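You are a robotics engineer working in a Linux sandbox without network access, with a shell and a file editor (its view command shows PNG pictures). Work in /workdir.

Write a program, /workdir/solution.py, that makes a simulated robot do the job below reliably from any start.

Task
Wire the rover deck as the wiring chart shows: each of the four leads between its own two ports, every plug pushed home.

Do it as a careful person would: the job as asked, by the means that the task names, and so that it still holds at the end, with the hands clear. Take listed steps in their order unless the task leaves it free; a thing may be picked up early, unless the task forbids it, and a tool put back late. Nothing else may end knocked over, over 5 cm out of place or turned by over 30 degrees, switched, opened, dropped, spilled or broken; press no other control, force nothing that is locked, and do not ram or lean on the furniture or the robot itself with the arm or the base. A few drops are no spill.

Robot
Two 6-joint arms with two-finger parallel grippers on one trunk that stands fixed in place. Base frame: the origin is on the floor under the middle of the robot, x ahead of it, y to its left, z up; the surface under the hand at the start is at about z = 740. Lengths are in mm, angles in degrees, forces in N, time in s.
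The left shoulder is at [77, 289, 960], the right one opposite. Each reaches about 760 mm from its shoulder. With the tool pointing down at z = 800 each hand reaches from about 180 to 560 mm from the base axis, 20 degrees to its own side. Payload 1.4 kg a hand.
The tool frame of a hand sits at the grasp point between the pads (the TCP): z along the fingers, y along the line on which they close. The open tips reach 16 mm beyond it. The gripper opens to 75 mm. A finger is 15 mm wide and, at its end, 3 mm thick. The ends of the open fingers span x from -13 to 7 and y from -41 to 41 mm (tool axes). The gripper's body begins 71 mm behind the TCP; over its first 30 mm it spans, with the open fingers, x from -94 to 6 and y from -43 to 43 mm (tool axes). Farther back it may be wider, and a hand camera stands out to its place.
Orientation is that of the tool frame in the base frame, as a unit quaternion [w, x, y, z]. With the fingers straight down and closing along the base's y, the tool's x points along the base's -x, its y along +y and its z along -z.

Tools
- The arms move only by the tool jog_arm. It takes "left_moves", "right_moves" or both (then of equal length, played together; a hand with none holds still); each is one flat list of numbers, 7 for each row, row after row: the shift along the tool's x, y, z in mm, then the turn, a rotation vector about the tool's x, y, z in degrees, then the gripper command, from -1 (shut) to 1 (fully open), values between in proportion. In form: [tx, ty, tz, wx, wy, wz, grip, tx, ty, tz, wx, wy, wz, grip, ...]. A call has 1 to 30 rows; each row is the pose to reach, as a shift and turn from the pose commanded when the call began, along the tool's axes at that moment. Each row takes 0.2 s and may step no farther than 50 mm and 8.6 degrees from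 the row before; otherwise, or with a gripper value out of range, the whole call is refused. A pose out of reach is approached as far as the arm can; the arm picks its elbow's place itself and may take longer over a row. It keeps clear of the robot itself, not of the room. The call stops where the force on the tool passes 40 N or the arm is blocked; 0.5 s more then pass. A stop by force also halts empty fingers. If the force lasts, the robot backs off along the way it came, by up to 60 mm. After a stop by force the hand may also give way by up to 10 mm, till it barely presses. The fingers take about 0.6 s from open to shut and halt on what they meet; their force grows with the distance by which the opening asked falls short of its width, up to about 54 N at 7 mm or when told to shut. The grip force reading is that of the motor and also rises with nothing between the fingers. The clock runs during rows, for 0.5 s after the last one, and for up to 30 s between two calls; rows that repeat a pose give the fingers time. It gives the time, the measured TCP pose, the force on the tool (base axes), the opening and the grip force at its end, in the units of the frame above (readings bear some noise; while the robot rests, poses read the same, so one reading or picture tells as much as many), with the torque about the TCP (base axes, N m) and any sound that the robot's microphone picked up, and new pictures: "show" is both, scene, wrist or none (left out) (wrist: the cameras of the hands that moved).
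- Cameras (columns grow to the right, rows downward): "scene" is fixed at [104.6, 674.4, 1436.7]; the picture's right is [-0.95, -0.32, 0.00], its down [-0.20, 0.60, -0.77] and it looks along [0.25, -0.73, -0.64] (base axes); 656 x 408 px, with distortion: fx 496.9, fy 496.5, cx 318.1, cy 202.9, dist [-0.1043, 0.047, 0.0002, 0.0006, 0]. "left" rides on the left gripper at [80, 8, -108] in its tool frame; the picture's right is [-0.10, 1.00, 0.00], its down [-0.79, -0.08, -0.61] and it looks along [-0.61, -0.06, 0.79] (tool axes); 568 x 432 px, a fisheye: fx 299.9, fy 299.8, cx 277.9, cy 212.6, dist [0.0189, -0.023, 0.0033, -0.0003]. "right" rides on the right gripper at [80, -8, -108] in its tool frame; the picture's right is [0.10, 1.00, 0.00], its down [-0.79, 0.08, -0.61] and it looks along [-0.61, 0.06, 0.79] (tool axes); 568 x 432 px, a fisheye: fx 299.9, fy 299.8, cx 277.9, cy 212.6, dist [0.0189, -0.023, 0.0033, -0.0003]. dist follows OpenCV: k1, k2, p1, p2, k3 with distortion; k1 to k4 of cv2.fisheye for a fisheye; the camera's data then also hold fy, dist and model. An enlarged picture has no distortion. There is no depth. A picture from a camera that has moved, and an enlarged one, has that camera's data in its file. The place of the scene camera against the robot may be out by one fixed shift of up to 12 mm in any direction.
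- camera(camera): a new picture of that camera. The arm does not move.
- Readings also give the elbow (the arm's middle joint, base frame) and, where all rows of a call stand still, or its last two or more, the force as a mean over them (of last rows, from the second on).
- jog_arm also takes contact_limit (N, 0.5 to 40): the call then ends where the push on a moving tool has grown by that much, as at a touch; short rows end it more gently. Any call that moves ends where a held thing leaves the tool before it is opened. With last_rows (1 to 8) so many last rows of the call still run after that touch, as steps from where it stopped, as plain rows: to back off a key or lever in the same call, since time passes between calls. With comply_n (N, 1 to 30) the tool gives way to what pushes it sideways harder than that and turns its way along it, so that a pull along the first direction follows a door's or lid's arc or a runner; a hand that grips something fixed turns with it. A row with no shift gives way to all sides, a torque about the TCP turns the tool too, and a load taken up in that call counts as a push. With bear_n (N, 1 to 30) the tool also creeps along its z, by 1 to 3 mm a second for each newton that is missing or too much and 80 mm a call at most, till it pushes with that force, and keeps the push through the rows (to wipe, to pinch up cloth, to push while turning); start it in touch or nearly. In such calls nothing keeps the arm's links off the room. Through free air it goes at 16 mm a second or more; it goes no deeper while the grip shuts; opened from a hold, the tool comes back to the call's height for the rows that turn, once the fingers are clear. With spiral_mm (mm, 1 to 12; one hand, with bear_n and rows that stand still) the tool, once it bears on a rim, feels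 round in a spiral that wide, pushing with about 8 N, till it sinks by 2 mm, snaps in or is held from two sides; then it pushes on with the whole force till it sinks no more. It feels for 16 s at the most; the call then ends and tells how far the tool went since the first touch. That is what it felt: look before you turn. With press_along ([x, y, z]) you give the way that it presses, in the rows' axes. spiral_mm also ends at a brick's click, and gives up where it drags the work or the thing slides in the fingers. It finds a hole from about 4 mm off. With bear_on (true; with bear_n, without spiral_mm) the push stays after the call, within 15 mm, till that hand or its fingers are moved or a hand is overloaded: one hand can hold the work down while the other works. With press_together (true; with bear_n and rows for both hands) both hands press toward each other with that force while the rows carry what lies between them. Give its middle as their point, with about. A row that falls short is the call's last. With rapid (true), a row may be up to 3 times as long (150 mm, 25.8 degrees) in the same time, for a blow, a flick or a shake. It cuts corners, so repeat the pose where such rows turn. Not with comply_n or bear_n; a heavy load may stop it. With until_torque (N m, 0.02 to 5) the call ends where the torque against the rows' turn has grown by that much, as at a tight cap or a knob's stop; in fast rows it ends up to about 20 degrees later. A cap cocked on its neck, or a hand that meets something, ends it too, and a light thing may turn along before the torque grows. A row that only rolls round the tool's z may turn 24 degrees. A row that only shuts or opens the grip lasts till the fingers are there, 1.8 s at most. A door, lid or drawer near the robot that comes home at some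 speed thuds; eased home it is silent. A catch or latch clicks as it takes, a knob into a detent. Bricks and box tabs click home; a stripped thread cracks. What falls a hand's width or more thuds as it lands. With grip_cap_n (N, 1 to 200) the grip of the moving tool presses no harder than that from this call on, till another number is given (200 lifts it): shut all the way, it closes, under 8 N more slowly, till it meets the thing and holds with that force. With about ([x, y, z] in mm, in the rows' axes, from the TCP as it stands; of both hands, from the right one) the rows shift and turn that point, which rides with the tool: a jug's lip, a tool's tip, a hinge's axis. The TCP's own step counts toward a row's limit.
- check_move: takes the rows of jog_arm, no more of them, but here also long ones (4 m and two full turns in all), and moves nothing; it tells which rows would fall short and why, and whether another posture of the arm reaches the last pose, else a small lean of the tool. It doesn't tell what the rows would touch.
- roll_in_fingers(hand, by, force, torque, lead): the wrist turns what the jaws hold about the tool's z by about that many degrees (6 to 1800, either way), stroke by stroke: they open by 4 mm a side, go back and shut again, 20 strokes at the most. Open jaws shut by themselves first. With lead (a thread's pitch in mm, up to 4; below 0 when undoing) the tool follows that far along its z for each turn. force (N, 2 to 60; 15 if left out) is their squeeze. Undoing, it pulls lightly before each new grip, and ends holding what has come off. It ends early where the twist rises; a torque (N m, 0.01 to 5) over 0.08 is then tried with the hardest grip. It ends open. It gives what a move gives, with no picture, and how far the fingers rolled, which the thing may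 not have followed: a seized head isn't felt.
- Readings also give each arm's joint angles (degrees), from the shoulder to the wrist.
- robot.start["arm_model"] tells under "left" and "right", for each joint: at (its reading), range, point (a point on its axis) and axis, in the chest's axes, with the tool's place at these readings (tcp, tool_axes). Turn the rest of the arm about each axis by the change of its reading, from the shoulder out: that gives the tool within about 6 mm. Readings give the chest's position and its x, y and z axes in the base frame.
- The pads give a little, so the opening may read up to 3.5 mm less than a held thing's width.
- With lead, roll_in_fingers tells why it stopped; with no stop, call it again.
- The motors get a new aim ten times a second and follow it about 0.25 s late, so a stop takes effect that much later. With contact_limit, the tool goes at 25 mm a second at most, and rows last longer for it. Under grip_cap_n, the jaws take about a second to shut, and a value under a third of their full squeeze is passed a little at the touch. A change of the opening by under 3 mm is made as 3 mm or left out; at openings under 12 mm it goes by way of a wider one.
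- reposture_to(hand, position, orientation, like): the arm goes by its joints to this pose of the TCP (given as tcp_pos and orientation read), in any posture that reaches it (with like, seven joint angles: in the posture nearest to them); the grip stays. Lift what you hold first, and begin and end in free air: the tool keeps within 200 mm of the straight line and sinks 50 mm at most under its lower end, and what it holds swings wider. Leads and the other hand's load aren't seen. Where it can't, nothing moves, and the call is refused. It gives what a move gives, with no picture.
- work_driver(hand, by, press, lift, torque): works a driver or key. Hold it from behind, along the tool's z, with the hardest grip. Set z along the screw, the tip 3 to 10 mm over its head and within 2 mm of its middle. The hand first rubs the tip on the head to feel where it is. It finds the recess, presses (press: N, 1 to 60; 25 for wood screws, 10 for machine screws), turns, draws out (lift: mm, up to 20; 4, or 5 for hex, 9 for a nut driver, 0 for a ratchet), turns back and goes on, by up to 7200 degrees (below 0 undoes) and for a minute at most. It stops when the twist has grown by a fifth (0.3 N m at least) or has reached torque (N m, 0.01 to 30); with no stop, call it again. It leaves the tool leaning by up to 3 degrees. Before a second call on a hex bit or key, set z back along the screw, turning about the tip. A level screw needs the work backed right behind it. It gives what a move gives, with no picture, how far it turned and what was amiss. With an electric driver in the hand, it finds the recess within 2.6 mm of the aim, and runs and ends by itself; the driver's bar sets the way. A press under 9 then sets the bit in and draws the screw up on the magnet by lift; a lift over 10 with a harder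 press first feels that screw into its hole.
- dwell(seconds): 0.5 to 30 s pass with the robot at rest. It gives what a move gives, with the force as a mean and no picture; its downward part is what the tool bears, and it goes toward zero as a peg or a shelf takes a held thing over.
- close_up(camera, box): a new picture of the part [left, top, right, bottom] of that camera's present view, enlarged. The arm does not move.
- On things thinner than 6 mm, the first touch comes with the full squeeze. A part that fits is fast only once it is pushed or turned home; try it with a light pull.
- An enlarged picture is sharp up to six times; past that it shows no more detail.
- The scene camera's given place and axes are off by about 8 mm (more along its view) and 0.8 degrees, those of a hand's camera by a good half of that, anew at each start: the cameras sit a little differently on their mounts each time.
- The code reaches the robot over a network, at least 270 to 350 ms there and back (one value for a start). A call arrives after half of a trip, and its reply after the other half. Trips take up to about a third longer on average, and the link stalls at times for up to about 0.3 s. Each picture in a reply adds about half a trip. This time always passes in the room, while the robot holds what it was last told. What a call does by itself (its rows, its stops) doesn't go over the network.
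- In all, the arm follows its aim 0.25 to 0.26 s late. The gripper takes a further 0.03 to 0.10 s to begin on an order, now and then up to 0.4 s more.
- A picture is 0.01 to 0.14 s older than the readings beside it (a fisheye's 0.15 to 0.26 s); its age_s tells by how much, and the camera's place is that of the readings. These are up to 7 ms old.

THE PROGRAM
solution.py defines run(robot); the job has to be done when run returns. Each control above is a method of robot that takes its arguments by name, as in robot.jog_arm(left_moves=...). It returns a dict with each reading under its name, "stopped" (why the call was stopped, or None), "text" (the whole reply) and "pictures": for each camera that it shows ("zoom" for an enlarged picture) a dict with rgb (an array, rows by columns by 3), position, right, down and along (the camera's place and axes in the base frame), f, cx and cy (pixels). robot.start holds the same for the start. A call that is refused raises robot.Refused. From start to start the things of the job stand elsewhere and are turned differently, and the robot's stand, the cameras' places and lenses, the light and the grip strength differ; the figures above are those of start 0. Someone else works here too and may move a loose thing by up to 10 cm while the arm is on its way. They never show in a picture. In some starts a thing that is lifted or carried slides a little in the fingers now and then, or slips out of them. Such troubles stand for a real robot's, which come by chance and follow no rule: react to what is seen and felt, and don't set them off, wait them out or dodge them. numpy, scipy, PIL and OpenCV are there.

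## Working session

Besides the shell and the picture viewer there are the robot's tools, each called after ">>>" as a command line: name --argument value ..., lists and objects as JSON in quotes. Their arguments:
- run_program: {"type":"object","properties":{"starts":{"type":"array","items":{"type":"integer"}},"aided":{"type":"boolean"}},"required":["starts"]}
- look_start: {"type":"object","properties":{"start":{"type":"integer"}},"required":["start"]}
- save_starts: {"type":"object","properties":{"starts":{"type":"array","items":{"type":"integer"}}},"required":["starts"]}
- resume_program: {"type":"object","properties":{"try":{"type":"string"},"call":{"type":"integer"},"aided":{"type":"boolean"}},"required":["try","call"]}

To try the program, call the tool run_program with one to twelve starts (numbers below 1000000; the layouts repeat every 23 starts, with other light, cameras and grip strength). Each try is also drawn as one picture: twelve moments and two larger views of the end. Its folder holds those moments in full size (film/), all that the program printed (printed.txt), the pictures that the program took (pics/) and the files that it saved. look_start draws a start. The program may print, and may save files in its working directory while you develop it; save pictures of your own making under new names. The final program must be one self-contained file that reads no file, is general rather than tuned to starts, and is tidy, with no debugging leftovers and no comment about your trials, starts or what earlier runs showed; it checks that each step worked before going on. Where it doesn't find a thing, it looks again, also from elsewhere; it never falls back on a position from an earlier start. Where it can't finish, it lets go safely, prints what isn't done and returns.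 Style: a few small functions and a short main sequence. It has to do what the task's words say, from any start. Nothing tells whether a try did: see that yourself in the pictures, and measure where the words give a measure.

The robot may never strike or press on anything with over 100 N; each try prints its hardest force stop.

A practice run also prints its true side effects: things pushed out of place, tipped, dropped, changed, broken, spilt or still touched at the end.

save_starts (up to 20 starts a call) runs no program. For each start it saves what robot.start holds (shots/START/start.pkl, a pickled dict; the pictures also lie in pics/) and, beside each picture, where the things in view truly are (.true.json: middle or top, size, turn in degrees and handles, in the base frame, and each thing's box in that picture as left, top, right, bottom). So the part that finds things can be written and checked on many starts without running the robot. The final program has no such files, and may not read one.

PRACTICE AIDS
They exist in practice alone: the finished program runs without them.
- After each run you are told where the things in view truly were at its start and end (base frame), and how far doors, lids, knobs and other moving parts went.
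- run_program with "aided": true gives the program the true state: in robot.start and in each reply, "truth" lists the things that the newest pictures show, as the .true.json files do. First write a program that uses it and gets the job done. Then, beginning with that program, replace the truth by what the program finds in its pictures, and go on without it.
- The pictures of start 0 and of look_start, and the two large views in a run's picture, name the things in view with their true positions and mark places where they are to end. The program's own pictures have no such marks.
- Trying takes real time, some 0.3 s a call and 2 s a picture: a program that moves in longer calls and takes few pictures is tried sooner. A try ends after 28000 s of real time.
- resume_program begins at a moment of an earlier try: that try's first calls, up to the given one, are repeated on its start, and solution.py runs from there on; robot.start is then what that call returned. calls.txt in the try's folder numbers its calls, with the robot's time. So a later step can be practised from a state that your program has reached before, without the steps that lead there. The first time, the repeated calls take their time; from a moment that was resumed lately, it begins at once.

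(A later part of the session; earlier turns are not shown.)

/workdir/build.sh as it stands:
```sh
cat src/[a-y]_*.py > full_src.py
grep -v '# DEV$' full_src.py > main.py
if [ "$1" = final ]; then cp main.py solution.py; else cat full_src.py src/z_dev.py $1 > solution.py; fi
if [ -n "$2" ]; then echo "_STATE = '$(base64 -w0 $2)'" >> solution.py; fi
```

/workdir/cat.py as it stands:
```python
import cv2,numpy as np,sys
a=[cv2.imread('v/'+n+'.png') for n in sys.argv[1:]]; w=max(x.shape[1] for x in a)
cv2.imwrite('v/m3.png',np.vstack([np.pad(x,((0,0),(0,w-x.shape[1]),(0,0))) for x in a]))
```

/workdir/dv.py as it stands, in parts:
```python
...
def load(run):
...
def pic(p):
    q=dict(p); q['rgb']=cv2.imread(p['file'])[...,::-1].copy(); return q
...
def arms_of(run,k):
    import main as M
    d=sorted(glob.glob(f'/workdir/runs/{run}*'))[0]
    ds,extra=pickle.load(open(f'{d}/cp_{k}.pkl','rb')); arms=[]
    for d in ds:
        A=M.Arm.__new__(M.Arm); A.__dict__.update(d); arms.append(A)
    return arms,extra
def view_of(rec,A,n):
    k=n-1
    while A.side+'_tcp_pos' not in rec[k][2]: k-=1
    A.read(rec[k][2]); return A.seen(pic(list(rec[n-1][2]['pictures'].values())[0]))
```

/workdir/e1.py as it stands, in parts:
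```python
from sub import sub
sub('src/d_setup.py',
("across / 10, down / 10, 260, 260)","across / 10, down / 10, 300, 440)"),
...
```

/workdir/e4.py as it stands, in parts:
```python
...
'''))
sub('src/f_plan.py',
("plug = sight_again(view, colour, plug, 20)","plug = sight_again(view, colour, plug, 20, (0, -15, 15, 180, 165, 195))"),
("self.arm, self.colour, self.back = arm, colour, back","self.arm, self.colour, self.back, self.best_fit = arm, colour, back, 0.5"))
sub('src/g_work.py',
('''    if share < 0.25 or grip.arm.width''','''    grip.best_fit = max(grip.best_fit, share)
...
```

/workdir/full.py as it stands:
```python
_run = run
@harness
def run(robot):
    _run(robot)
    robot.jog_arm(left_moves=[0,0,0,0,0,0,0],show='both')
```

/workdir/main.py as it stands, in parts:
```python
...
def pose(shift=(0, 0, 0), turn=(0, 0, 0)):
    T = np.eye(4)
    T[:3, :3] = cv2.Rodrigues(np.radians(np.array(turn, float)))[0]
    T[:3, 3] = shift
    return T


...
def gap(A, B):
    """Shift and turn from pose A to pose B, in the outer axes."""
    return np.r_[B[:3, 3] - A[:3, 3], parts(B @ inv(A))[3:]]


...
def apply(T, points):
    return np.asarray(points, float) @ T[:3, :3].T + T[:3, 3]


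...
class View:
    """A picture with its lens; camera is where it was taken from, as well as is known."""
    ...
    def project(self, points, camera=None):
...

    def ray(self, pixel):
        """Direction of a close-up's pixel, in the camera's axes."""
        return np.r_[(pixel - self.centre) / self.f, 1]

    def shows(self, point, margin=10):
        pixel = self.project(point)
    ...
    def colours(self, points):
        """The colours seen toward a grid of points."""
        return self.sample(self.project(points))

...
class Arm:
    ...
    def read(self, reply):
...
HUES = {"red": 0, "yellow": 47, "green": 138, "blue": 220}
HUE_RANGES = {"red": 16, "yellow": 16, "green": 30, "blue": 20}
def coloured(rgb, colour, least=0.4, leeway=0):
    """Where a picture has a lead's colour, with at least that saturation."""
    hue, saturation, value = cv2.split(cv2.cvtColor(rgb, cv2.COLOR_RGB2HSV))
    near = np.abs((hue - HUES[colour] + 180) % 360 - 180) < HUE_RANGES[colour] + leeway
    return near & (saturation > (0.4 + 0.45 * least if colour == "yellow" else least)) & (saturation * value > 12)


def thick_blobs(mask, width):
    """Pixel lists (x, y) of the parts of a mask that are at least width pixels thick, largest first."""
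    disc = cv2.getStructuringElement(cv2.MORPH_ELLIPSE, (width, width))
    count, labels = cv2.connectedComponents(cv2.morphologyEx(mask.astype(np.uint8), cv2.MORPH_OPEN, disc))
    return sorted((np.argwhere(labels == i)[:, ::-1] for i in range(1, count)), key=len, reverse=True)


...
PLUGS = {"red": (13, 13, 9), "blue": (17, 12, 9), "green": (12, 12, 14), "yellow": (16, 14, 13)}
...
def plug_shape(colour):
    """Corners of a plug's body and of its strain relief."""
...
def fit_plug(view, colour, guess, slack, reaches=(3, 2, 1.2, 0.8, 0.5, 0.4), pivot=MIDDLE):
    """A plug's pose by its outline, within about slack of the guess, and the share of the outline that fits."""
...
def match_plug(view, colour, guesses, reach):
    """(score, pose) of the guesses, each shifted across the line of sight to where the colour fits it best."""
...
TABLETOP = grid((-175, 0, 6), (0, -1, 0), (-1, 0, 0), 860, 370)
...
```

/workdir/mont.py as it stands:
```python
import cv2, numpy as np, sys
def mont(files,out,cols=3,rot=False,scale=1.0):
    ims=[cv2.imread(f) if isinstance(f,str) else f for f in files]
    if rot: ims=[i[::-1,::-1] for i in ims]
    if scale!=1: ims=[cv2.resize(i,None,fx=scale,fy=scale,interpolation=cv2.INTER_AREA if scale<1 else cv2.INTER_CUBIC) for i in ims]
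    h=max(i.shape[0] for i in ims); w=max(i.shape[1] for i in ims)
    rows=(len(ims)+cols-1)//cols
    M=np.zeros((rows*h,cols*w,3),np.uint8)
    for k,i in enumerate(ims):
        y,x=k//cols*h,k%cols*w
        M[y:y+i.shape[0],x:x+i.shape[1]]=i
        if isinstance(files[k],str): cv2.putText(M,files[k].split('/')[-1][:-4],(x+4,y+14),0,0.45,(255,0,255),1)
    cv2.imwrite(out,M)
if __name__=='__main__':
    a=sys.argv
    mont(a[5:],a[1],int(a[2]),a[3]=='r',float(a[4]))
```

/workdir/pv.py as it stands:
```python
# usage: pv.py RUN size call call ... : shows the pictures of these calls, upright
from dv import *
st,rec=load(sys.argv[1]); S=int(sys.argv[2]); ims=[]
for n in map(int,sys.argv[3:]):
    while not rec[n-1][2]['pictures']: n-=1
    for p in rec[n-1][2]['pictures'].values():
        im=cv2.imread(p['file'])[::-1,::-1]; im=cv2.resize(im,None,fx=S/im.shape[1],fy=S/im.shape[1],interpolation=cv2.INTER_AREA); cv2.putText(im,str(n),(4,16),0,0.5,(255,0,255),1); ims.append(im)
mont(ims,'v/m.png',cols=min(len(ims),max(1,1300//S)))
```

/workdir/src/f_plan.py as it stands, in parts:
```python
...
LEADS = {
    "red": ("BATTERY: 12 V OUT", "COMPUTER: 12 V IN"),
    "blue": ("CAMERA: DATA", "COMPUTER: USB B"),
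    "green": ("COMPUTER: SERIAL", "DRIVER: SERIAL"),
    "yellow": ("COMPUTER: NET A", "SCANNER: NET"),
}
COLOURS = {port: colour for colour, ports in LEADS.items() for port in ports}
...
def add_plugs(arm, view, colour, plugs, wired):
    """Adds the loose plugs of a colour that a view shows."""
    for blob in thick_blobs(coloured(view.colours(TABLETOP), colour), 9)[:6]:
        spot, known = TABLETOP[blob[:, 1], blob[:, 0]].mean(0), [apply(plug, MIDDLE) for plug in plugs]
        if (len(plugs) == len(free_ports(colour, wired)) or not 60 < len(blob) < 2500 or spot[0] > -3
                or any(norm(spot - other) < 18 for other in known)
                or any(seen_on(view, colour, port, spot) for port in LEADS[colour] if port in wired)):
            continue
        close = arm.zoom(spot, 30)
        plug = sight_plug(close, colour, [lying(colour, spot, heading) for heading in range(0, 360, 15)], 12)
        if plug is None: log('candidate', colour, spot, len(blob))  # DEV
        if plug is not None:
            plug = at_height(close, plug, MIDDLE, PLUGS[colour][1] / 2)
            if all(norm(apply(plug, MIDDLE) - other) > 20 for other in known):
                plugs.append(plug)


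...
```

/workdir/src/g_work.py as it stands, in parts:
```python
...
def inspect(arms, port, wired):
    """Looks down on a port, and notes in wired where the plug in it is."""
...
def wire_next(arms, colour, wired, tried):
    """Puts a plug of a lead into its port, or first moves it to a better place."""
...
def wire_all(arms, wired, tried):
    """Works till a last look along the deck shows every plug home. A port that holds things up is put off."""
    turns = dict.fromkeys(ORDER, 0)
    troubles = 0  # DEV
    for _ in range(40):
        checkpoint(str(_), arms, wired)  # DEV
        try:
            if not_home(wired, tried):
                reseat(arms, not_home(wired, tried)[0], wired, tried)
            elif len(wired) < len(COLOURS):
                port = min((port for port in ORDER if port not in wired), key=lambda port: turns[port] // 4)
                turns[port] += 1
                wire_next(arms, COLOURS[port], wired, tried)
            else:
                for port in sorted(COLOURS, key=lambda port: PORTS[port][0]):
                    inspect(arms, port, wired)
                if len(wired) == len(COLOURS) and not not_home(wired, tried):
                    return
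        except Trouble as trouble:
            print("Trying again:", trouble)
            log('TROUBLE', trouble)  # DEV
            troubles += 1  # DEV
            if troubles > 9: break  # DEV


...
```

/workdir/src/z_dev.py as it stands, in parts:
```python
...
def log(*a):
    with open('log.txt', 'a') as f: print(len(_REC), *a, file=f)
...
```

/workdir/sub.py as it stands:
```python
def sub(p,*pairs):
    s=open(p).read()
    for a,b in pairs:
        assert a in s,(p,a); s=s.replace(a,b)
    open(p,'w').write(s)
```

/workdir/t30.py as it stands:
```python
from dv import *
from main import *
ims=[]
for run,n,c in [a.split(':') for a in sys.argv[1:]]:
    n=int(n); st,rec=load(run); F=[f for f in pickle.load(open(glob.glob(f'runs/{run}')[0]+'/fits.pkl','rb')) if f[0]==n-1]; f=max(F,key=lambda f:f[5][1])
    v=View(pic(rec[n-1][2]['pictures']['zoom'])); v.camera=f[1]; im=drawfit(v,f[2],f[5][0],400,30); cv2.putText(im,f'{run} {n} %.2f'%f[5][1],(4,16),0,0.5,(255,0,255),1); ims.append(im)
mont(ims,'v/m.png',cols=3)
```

```bash
cd /workdir && python3 t30.py 040_start69:136:y 040_start69:366:y 040_start70:427:r && cp v/m.png v/m1.png && python3 pv.py 040_start69 400 76 136 366 && python3 cat.py m1 m; sed -n '/^73 CHECK/,/^136 CHECK/p' runs/040_start69/log.txt | grep -v ' reg ' | cut -c1-130 | head -12;  sed -n '/^277 CHECK/,/^330 CHECK/p' runs/040_start69/log.txt | grep -v ' reg ' | cut -c1-130 | head
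```

```text
73 CHECKPOINT 1
82 candidate yellow [-174.63 -133.56    6.  ] 149
108 cover 0 0 0.0
108 JOB yellow SCANNER: NET [-163.68 -122.99   -0.05   64.55] right 21 34 [  0. 147.   0.] None
110 pick [-161.34 -119.93    4.97    0.71   -0.64   64.44] hand [-4.08 -5.9  40.21]
112 pick [-159.2  -120.65    5.13    0.     -0.72   64.02] hand [-3.52 -0.42 11.26]
113 down [-1.01 -1.    0.63] [-1.2 -1.5  6.9]
114 width 15.4
116 held 0.52 [-21.32  -0.12  -6.11   0.64 146.92  -1.54] 15.4
119 held 0.50 [-21.36   0.04  -5.95   1.02 146.94  -1.52] 15.0
122 held 0.79 [-21.24   0.11  -5.89   1.29 146.13  -1.24] 15.0
122 at [-22.68  -0.73  -1.12  -0.49   0.98   0.18] model [-21.78  -0.69  -1.33]
277 CHECKPOINT 6
308 cover 0 0 0.0
308 JOB yellow COMPUTER: NET A [-224.39  -93.99   -1.02   88.74] right 21 34 [  0. 147.   0.] None
311 pick [-224.48  -91.42    7.12    0.88   -1.11   88.71] hand [-1.04 -4.77 39.06]
313 pick [-221.43  -91.17    7.84    0.67   -1.43   88.48] hand [-5.05 -2.39  9.41]
314 down [-2.28 -2.29  0.77] [-2.9 -2.1  8.4]
315 width 15.7
317 held 0.84 [-21.31  -0.06  -6.14   0.57 146.92  -1.83] 15.4
319 held 0.58 [-21.34   0.11  -6.06   1.06 146.93  -1.91] 15.4
322 held 0.77 [-21.16   0.08  -6.05   1.12 147.41  -1.81] 15.4
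```

View /workdir/v/m3.png

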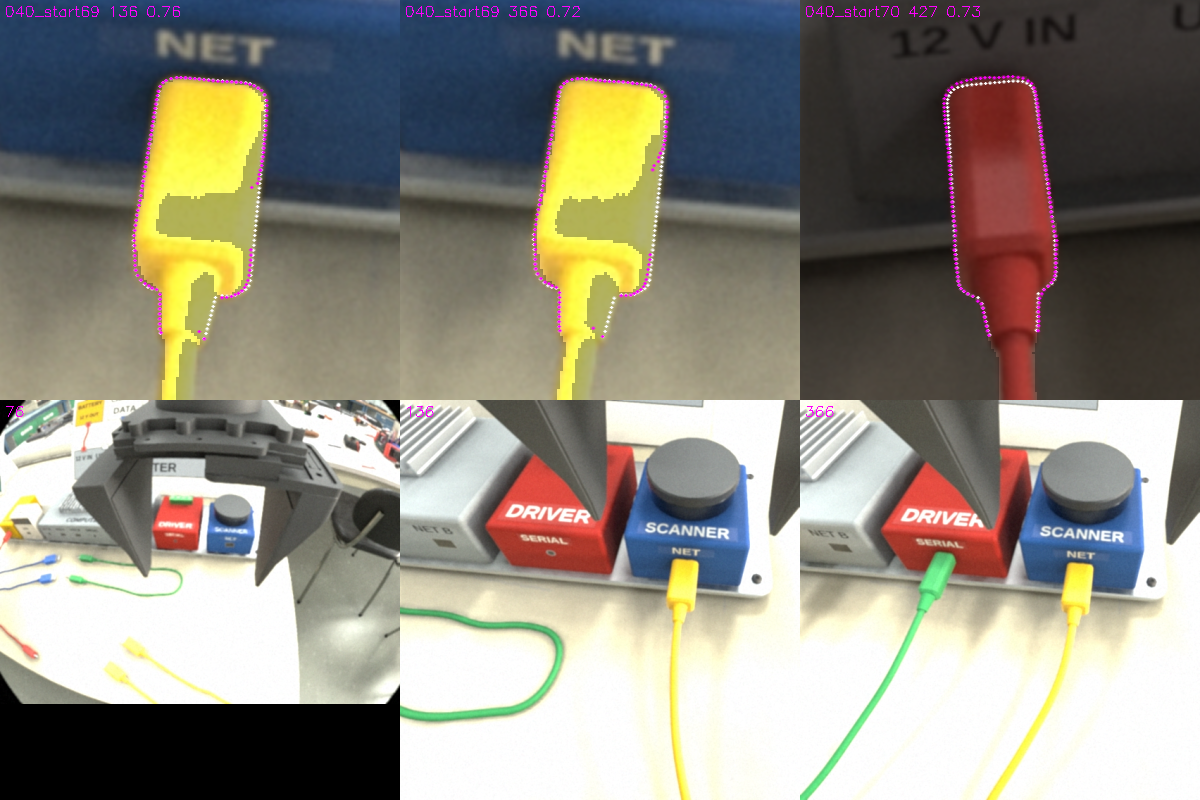

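```bash
cd /workdir && cat > t31.py <<'E'
from dv import *
from main import *
import os
inside={c:[] for c in PLUGS}; outside=[]; per=[]
for d in sorted(glob.glob('runs/0[34]*_start*')):
    if int(d[5:8]) not in (30,32,34,38,40) or not os.path.exists(d+'/fits.pkl'): continue
    try: st,rec=load(d[5:])
    except Exception as e: print(d,e); continue
    F={}
    for f in pickle.load(open(d+'/fits.pkl','rb')):
        if f[5][1]>0.6 and f[5][0][2,3]<12 and 'zoom' in rec[f[0]][2]['pictures']: F[f[0]]=f
    ins={c:[] for c in PLUGS}; out=[]
    for n,f in F.items():
        v=View(pic(rec[n][2]['pictures']['zoom'])); v.camera=f[1]; plug=f[5][0]
        m=np.zeros(v.rgb.shape[:2],np.uint8); cv2.fillConvexPoly(m,cv2.convexHull(np.int32(v.project(apply(plug,plug_shape(f[2])[0])))),1)
        k=int(np.sqrt(m.sum())/8)|1
        ins[f[2]].append(v.rgb[cv2.erode(m,np.ones((k,k)))>0][::37])
        if f[2]!='yellow' and plug[1,3]>20 and plug[0,3]<-50 and abs(plug[1,3])>60:
            ring=(cv2.dilate(m,np.ones((5*k,5*k)))>0)&~(cv2.dilate(m,np.ones((2*k,2*k)))>0); out.append(v.rgb[ring][::23])
    row=[d[5:]]
    for c in PLUGS:
        if ins[c]:
            a=np.vstack(ins[c]); inside[c].append(a); row.append('%s %.2f'%(c[0],coloured(a[None],c).mean()))
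    if out: outside.append(np.vstack(out)); row.append(np.median(outside[-1],0))
    per.append(row)
for r in per:
    if min(float(x[2:]) for x in r[1:] if isinstance(x,str))<0.85: print(*r)
pickle.dump((inside,outside),open('/tmp/col.pkl','wb'))
E
python3 t31.py; python3 - <<'E'
from dv import *
from main import *
inside,outside=pickle.load(open('/tmp/col.pkl','rb'))
def hsv(a): return cv2.cvtColor(a[None],cv2.COLOR_RGB2HSV)[0]
Y=np.vstack(inside['yellow']); O=np.vstack(outside); hy,ho=hsv(Y),hsv(O)
ok=np.abs(ho[:,0]-47)<23
for lo,hi in ((0,60),(60,120),(120,170),(170,210),(210,230),(230,240),(240,248),(248,256)):
    a=(Y[:,1]>=lo)&(Y[:,1]<hi); b=(O[:,1]>=lo)&(O[:,1]<hi)&ok
    print(lo,hi,'plug',a.sum(),np.percentile(hy[a,1],[1,5,25,50]),'hue',np.percentile(hy[a,0],[1,50,99]),'| table',b.sum(),np.percentile(ho[b,1],[50,95,99,99.8]))
E
```

```text
030_start0 r 0.91 b 0.84 g 0.98 y 0.98 [144. 141. 124.]
030_start15 r 0.83 b 0.82 g 0.98 y 0.99 [164. 157. 138.]
030_start4 r 0.86 b 0.77 g 0.97 y 0.84 [173. 167. 143.]
032_start5 y 0.81
034_start30 r 0.90 b 0.84 g 0.95 y 1.00 [158. 145. 135.]
034_start31 r 0.86 b 0.78 g 0.96 y 0.99 [160. 148. 127.]
034_start33 r 0.89 b 0.76 g 0.92 y 0.82 [148. 131. 112.]
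034_start34 r 0.82 b 0.95 g 0.98 y 0.86 [154. 153. 136.]
034_start35 r 0.89 b 0.91 g 0.93 y 0.59 [164. 158. 143.]Traceback (most recent call last):
  File "/workdir/t31.py", line 27, in <module>
    if min(float(x[2:]) for x in r[1:] if isinstance(x,str))<0.85: print(*r)
       ~~~^^^^^^^^^^^^^^^^^^^^^^^^^^^^^^^^^^^^^^^^^^^^^^^^^^
ValueError: min() iterable argument is empty
Traceback (most recent call last):
  File "<stdin>", line 3, in <module>
FileNotFoundError: [Errno 2] No such file or directory: '/tmp/col.pkl'
```

```bash
cd /workdir && sed -i 's/if min(float(x\[2:\]) for x in r\[1:\] if isinstance(x,str))<0.85/if min([float(x[2:]) for x in r[1:] if isinstance(x,str)]+[1])<0.76/' t31.py && python3 t31.py; cat > t32.py <<'E'
from dv import *
from main import *
inside,outside=pickle.load(open('/tmp/col.pkl','rb'))
def hsv(a): return cv2.cvtColor(a[None],cv2.COLOR_RGB2HSV)[0]
Y=np.vstack(inside['yellow']); O=np.vstack(outside); hy,ho=hsv(Y),hsv(O)
ok=np.abs(ho[:,0]-47)<23
for lo,hi in ((0,60),(60,120),(120,170),(170,210),(210,230),(230,240),(240,248),(248,256)):
    a=(Y[:,1]>=lo)&(Y[:,1]<hi); b=(O[:,1]>=lo)&(O[:,1]<hi)&ok
    if a.any() and b.any(): print(lo,hi,'plug',a.sum(),np.percentile(hy[a,1],[1,5,25,50]),'hue',np.percentile(hy[a,0],[1,50,99]),'| table',b.sum(),np.percentile(ho[b,1],[50,95,99,99.8]))
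E
python3 t32.py
```

```text
034_start35 r 0.89 b 0.91 g 0.93 y 0.59 [164. 158. 143.]
034_start43 r 0.89 b 0.80 g 0.93 y 0.64
038_start62 r 1.00 b 0.87 g 0.95 y 0.74 [171. 164. 144.]
0 60 plug 460 [0.17 0.22 0.4  0.61] hue [ 31.36  87.21 135.48] | table 3320 [0.16 0.32 0.38 0.43]
60 120 plug 28601 [0.13 0.47 0.67 0.8 ] hue [ 36.71  43.77 137.89] | table 78546 [0.17 0.24 0.28 0.31]
120 170 plug 93392 [0.12 0.56 0.69 0.77] hue [ 38.73  44.5  136.5 ] | table 272611 [0.18 0.24 0.27 0.29]
170 210 plug 131792 [0.52 0.57 0.64 0.69] hue [42.04 47.09 53.92] | table 114949 [0.17 0.23 0.26 0.27]
210 230 plug 30828 [0.49 0.52 0.57 0.62] hue [44.76 49.38 57.27] | table 7280 [0.13 0.21 0.23 0.24]
230 240 plug 5247 [0.03 0.51 0.52 0.56] hue [48.97 52.2  58.99] | table 822 [0.07 0.22 0.22 0.23]
240 248 plug 1676 [0.03 0.48 0.51 0.57] hue [41.5  55.97 60.  ] | table 596 [0.06 0.14 0.14 0.15]
248 256 plug 2696 [0.   0.38 0.51 0.58] hue [  0.  60. 150.] | table 518 [0.03 0.1  0.12 0.13]
```

```bash
cd /workdir && cat > t33.py <<'E'
from dv import *
import main as M
from main import *
import os
from multiprocessing import Pool
cv2.setNumThreads(1)
def make(drop,g0,span):
    def coloured(rgb, colour, least=0.4, leeway=0):
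        hue, saturation, value = cv2.split(cv2.cvtColor(rgb, cv2.COLOR_RGB2HSV))
        near = np.abs((hue - HUES[colour] + 180) % 360 - 180) < HUE_RANGES[colour] + leeway
        if colour=='yellow': least=0.4+0.45*least-drop*np.clip((rgb[...,1]-g0)/span,0,1)
        return near & (saturation > least) & (saturation * value > 12)
    return coloured
V=[(0,170,70),(0.15,170,70),(0.2,170,70),(0.2,150,80)]
def one(d):
    st,rec=load(d[5:]); F={}
    for f in pickle.load(open(d+'/fits.pkl','rb')):
        if f[2]=='yellow' and f[5][1]>0.3 and (f[0] not in F or f[5][1]>F[f[0]][5][1]): F[f[0]]=f
    out=[]
    for n,f in F.items():
        v=View(pic(rec[n][2]['pictures']['zoom'])); v.camera=f[1]; row=[]
        for p in V:
            M.coloured=make(*p); T,s=fit_plug(v,'yellow',f[5][0]@pose((0.7,0.7,0)),f[4]); row.append((s,match_plug(v,'yellow',[f[5][0]],8)[0][0],norm(gap(T,f[5][0])[:3])))
        out.append(row)
    return d[5:],np.array(out)
ds=[d for d in sorted(glob.glob('runs/0[34]*_start*')) if int(d[5:8]) in (34,38,40)]
with Pool(os.cpu_count()) as P: R=[r for r in P.map(one,ds) if len(r[1])]
for d,a in R:
    if np.ptp(a[:,:,0].mean(0))>0.02: print(d,'share',a[:,:,0].mean(0),'min',a[:,:,0].min(0),'match min',a[:,:,1].min(0))
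A=np.vstack([a for d,a in R]); print(len(A),A[:,:,0].mean(0).round(3).tolist(),(A[:,:,0]<A[:,:1,0]-0.1).sum(0),(A[:,:,0]>A[:,:1,0]+0.1).sum(0),A[:,:,1].mean(0),np.percentile(A[:,:,2],95,axis=0))
E
nproc; time python3 t33.py
```

```text
2
034_start35 share [0.87 0.91 0.91 0.91] min [0.64 0.65 0.65 0.68] match min [0.51 0.61 0.62 0.64]
034_start43 share [0.89 0.92 0.92 0.92] min [0.37 0.37 0.37 0.37] match min [0.58 0.58 0.58 0.58]
038_start49 share [0.83 0.85 0.85 0.85] min [0.62 0.63 0.63 0.63] match min [0.46 0.58 0.59 0.65]
040_start69 share [0.81 0.85 0.86 0.86] min [0.54 0.48 0.47 0.5 ] match min [0.6  0.68 0.68 0.67]
040_start85 share [0.9  0.92 0.92 0.92] min [0.64 0.75 0.75 0.75] match min [0.65 0.65 0.65 0.66]
949 [0.881, 0.888, 0.888, 0.889] [0 1 1 0] [ 0 34 34 34] [0.81 0.83 0.83 0.83] [3.91 4.06 4.06 4.08]
real	1m9.969s
user	2m11.420s
sys	0m0.413s
```

```bash
cd /workdir && python3 - <<'E'
from sub import sub
sub('src/d_setup.py',
('''    return near & (saturation > (0.4 + 0.45 * least if colour == "yellow" else least)) & (saturation * value > 12)
''','''    if colour == "yellow":      # the table is yellowish too, most of all in shade, and bright light pales the plug
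        least = 0.4 + 0.45 * least - 0.2 * np.clip((rgb[..., 1] - 150) / 80, 0, 1)
    return near & (saturation > least) & (saturation * value > 12)
'''))
sub('src/a_base.py',
('''    def ray(self, pixel):
        """Direction of a close-up's pixel, in the camera's axes."""
        return np.r_[(pixel - self.centre) / self.f, 1]

''',''))
E
sh build.sh full.py; cat > t34.py <<'E'
from dv import *
import main as M
from main import *
def old(rgb, colour, least=0.4, leeway=0):
    hue, saturation, value = cv2.split(cv2.cvtColor(rgb, cv2.COLOR_RGB2HSV))
    near = np.abs((hue - HUES[colour] + 180) % 360 - 180) < HUE_RANGES[colour] + leeway
    return near & (saturation > (0.4 + 0.45 * least if colour == "yellow" else least)) & (saturation * value > 12)
for d in sorted(glob.glob('runs/040_start*')):
    st,rec=load(d[5:]); arms,_=arms_of(d[5:],1); A=arms[1]
    l=A._lens; A.lens=View.__new__(View); l['rgb']=np.zeros(l['rgb'],np.float32); A.lens.__dict__.update(l)
    n0=int(re.search(r'(\d+) CHECKPOINT 1',open(d+'/log.txt').read())[1])
    ns=[n+1 for n in range(n0,len(rec)) if rec[n][0]=='camera' and 'right' in rec[n][2]['pictures']][:2]
    for n in ns[:1+('69' in d)]:
        rgb=view_of(rec,A,n).colours(TABLETOP)
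        print(d[5:],n,*[[len(b) for b in thick_blobs(f(rgb,'yellow'),9) if TABLETOP[b[:,1],b[:,0]].mean(0)[0]<-3][:5] for f in (old,coloured)])
E
python3 t34.py
```

```text
040_start69 76 [] [277, 89]
040_start69 78 [] []
040_start70 88 [499, 445] [557, 530]
040_start74 107 [551, 105] [561, 440]
040_start76 146 [362, 139] [618, 574]
040_start78 74 [440, 427] [508, 505]
040_start79 79 [514, 230] [558, 538]
040_start80 76 [66, 66] [456, 448]
040_start82 74 [] [536, 501]
040_start85 74 [87, 83] [506, 480]
040_start88 77 [190, 134] [487, 472]
040_start90 79 [73, 66] [482, 466]
040_start91 77 [136, 133] [524, 496]
```

```bash
cd /workdir && cat > t35.py <<'E'
from dv import *
from main import *
inside,outside=pickle.load(open('/tmp/col.pkl','rb'))
def hsv(a): return cv2.cvtColor(a[None],cv2.COLOR_RGB2HSV)[0]
for c in PLUGS:
    per=[hsv(a) for a in inside[c]]
    print(c,'sat p25 per start',np.percentile([np.percentile(h[:,1],25) for h in per],[0,10,50]),'hue median per start',np.percentile([np.median((h[:,0]-HUES[c]+180)%360-180) for h in per],[0,5,50,95,100]))
for d in sorted(glob.glob('runs/0[34]*_start*')):
    if int(d[5:8]) not in (34,38,40) or d.endswith('t36'): continue
    st,rec=load(d[5:]); arms,_=arms_of(d[5:],0); row=[]
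    n0=int(re.search(r'(\d+) CHECKPOINT 0',open(d+'/log.txt').read())[1])
    for A,cs in zip(arms,(('red','blue'),('green','yellow'))):
        l=A._lens; A.lens=View.__new__(View); l['rgb']=np.zeros(l['rgb'],np.float32); A.lens.__dict__.update(l)
        ns=[n+1 for n in range(n0,len(rec)) if rec[n][0]=='camera' and A.side in rec[n][2]['pictures']][:1]
        rgb=view_of(rec,A,ns[0]).colours(TABLETOP)
        for c in cs: row.append((c[0],[len(b) for b in thick_blobs(coloured(rgb,c),9) if TABLETOP[b[:,1],b[:,0]].mean(0)[0]<-3][:3]))
    print(d[5:],*[f'{c}{b}' for c,b in row])
E
python3 t35.py
```

```text
red sat p25 per start [0.49 0.51 0.58] hue median per start [1.94 2.62 4.03 5.17 5.22]
blue sat p25 per start [0.41 0.44 0.5 ] hue median per start [-2.11 -1.43 -0.17  1.93  2.27]
green sat p25 per start [0.44 0.45 0.48] hue median per start [-9.43 -7.57 -2.68  1.95  3.39]
yellow sat p25 per start [0.53 0.59 0.63] hue median per start [-4.78 -3.61  0.02  3.64 12.08]
034_start30 r[468, 444] b[432] g[336, 293] y[645, 602]
034_start31 r[468, 421] b[445] g[396, 349] y[704, 671]
034_start32 r[485, 439] b[503, 318] g[390] y[475, 473]
034_start33 r[444, 427] b[400] g[305, 279] y[563, 526]
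034_start34 r[365] b[] g[391, 73] y[481, 474]
034_start35 r[407] b[] g[372, 316] y[529, 508]
034_start37 r[463, 454] b[459, 436] g[296, 93, 66] y[507, 502]
034_start39 r[433, 432] b[468, 416] g[333, 330] y[452, 432]
034_start40 r[401, 383] b[551, 496] g[296, 291] y[471, 467]
034_start41 r[437, 426] b[541, 512] g[291, 285] y[554, 506]
034_start43 r[435] b[] g[302, 197] y[518, 504]
038_start44 r[485, 442] b[598, 523] g[326, 296] y[515, 513]
038_start45 r[516, 477] b[592, 518] g[307, 296] y[547, 525]
038_start46 r[451, 449] b[523, 443] g[342, 180, 137] y[497, 485]
038_start47 r[563, 490] b[517, 517] g[281] y[585, 549]
038_start48 r[429, 422] b[597, 562] g[375, 349] y[457, 452]
038_start49 r[460, 443] b[484, 436] g[297] y[433, 421]
038_start50 r[470, 446] b[438] g[291, 203] y[518, 489]
038_start51 r[474, 436] b[547, 466] g[70] y[585, 499]
038_start52 r[494, 445] b[542, 483] g[394, 369] y[511, 500]
038_start53 r[469, 435] b[432] g[320, 279] y[611, 572]
038_start59 r[525, 471] b[430] g[336, 298] y[645, 587]
038_start62 r[436, 416] b[520, 469] g[415, 372] y[331, 203]
040_start69 r[449, 448] b[499, 444] g[290, 274] y[277, 89]
040_start70 r[572, 534] b[456, 436] g[323, 268] y[557, 530]
040_start74 r[457, 418] b[675, 589] g[296, 222] y[561, 440]
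040_start76 r[428, 411] b[562, 496] g[379, 345] y[618, 574]
040_start78 r[487, 443] b[508, 371] g[414, 395] y[508, 505]
040_start79 r[400, 395] b[506, 455] g[326, 289] y[558, 538]
040_start80 r[445, 412] b[562, 492] g[352] y[456, 448]
040_start82 r[505, 454] b[530, 458] g[418, 347] y[536, 501]
040_start85 r[447, 432] b[491, 468] g[367, 239] y[506, 480]
040_start88 r[369, 365] b[575, 525] g[368, 280] y[487, 472]
040_start90 r[510, 449] b[613, 530] g[377, 339] y[482, 466]
040_start91 r[550, 476] b[605, 531] g[392, 346] y[524, 496]
```

```bash
cd /workdir && sed -i 's/coloured(rgb,c),9/coloured(rgb,c,0.3),9/' t35.py && python3 t35.py | tail -35
```

```text
034_start30 r[513, 472] b[499] g[453, 370] y[704, 638]
034_start31 r[494, 443] b[497] g[507, 420] y[763, 695]
034_start32 r[553, 495] b[569, 383] g[582, 545] y[513, 498]
034_start33 r[454, 446] b[469] g[375, 334] y[610, 563]
034_start34 r[392, 78] b[] g[459, 153] y[541, 510]
034_start35 r[455] b[] g[443, 394] y[561, 533]
034_start37 r[485, 482] b[540, 504] g[391, 376] y[529, 526]
034_start39 r[442, 438] b[524, 479] g[452, 413] y[516, 504]
034_start40 r[446, 422] b[616, 576] g[399, 391] y[502, 497]
034_start41 r[474, 465] b[613, 586] g[382, 354] y[597, 544]
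034_start43 r[454] b[] g[375, 286] y[550, 527]
038_start44 r[546, 478] b[671, 592] g[379, 359] y[557, 544]
038_start45 r[542, 511] b[672, 563] g[373, 355] y[582, 572]
038_start46 r[479, 477] b[580, 513] g[482, 431] y[524, 509]
038_start47 r[571, 501] b[564, 545] g[372] y[623, 592]
038_start48 r[444, 439] b[665, 619] g[447, 422] y[501, 487]
038_start49 r[466, 452] b[555, 499] g[382] y[474, 454]
038_start50 r[517, 484] b[484] g[384, 291] y[543, 526]
038_start51 r[492, 440] b[621, 519] g[297, 279] y[620, 549]
038_start52 r[503, 455] b[605, 534] g[493, 454] y[543, 536]
038_start53 r[496, 466] b[501] g[439, 360] y[653, 598]
038_start59 r[543, 482] b[496] g[377, 353] y[678, 613]
038_start62 r[489, 481] b[562, 519] g[505, 480] y[492, 465]
040_start69 r[465, 455] b[567, 503] g[429, 385] y[445, 409]
040_start70 r[615, 558] b[523, 493] g[428, 348] y[609, 575]
040_start74 r[502, 495] b[727, 657] g[378, 352] y[591, 501]
040_start76 r[496, 458] b[638, 556] g[466, 398] y[664, 593]
040_start78 r[525, 488] b[575, 426] g[548, 519] y[546, 533]
040_start79 r[459, 436] b[588, 513] g[399, 352] y[598, 580]
040_start80 r[520, 476] b[618, 548] g[434, 91] y[503, 479]
040_start82 r[509, 459] b[594, 519] g[515, 403] y[572, 547]
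040_start85 r[451, 448] b[543, 509] g[503, 461] y[527, 515]
040_start88 r[422, 421] b[646, 581] g[457, 365] y[531, 503]
040_start90 r[545, 490] b[672, 584] g[464, 405] y[523, 500]
040_start91 r[603, 533] b[692, 584] g[481, 422] y[554, 521]
```

```bash
cd /workdir && python3 - <<'E'
from sub import sub
sub('src/f_plan.py',
('thick_blobs(coloured(view.colours(TABLETOP), colour), 9)','thick_blobs(coloured(view.colours(TABLETOP), colour, 0.3), 9)'))
sub('src/g_work.py',
('''                turns[port] += 1
                wire_next(arms, COLOURS[port], wired, tried)
''','''                turns[port] += 1
                if turns[port] > 1:     # the last go at this lead may have changed what is in its ports
                    for end in LEADS[COLOURS[port]]:
                        inspect(arms, end, wired)
                if port not in wired:
                    wire_next(arms, COLOURS[port], wired, tried)
'''))
E
sh build.sh full.py && python3 -c "import main"
```

```text
(no output)
```

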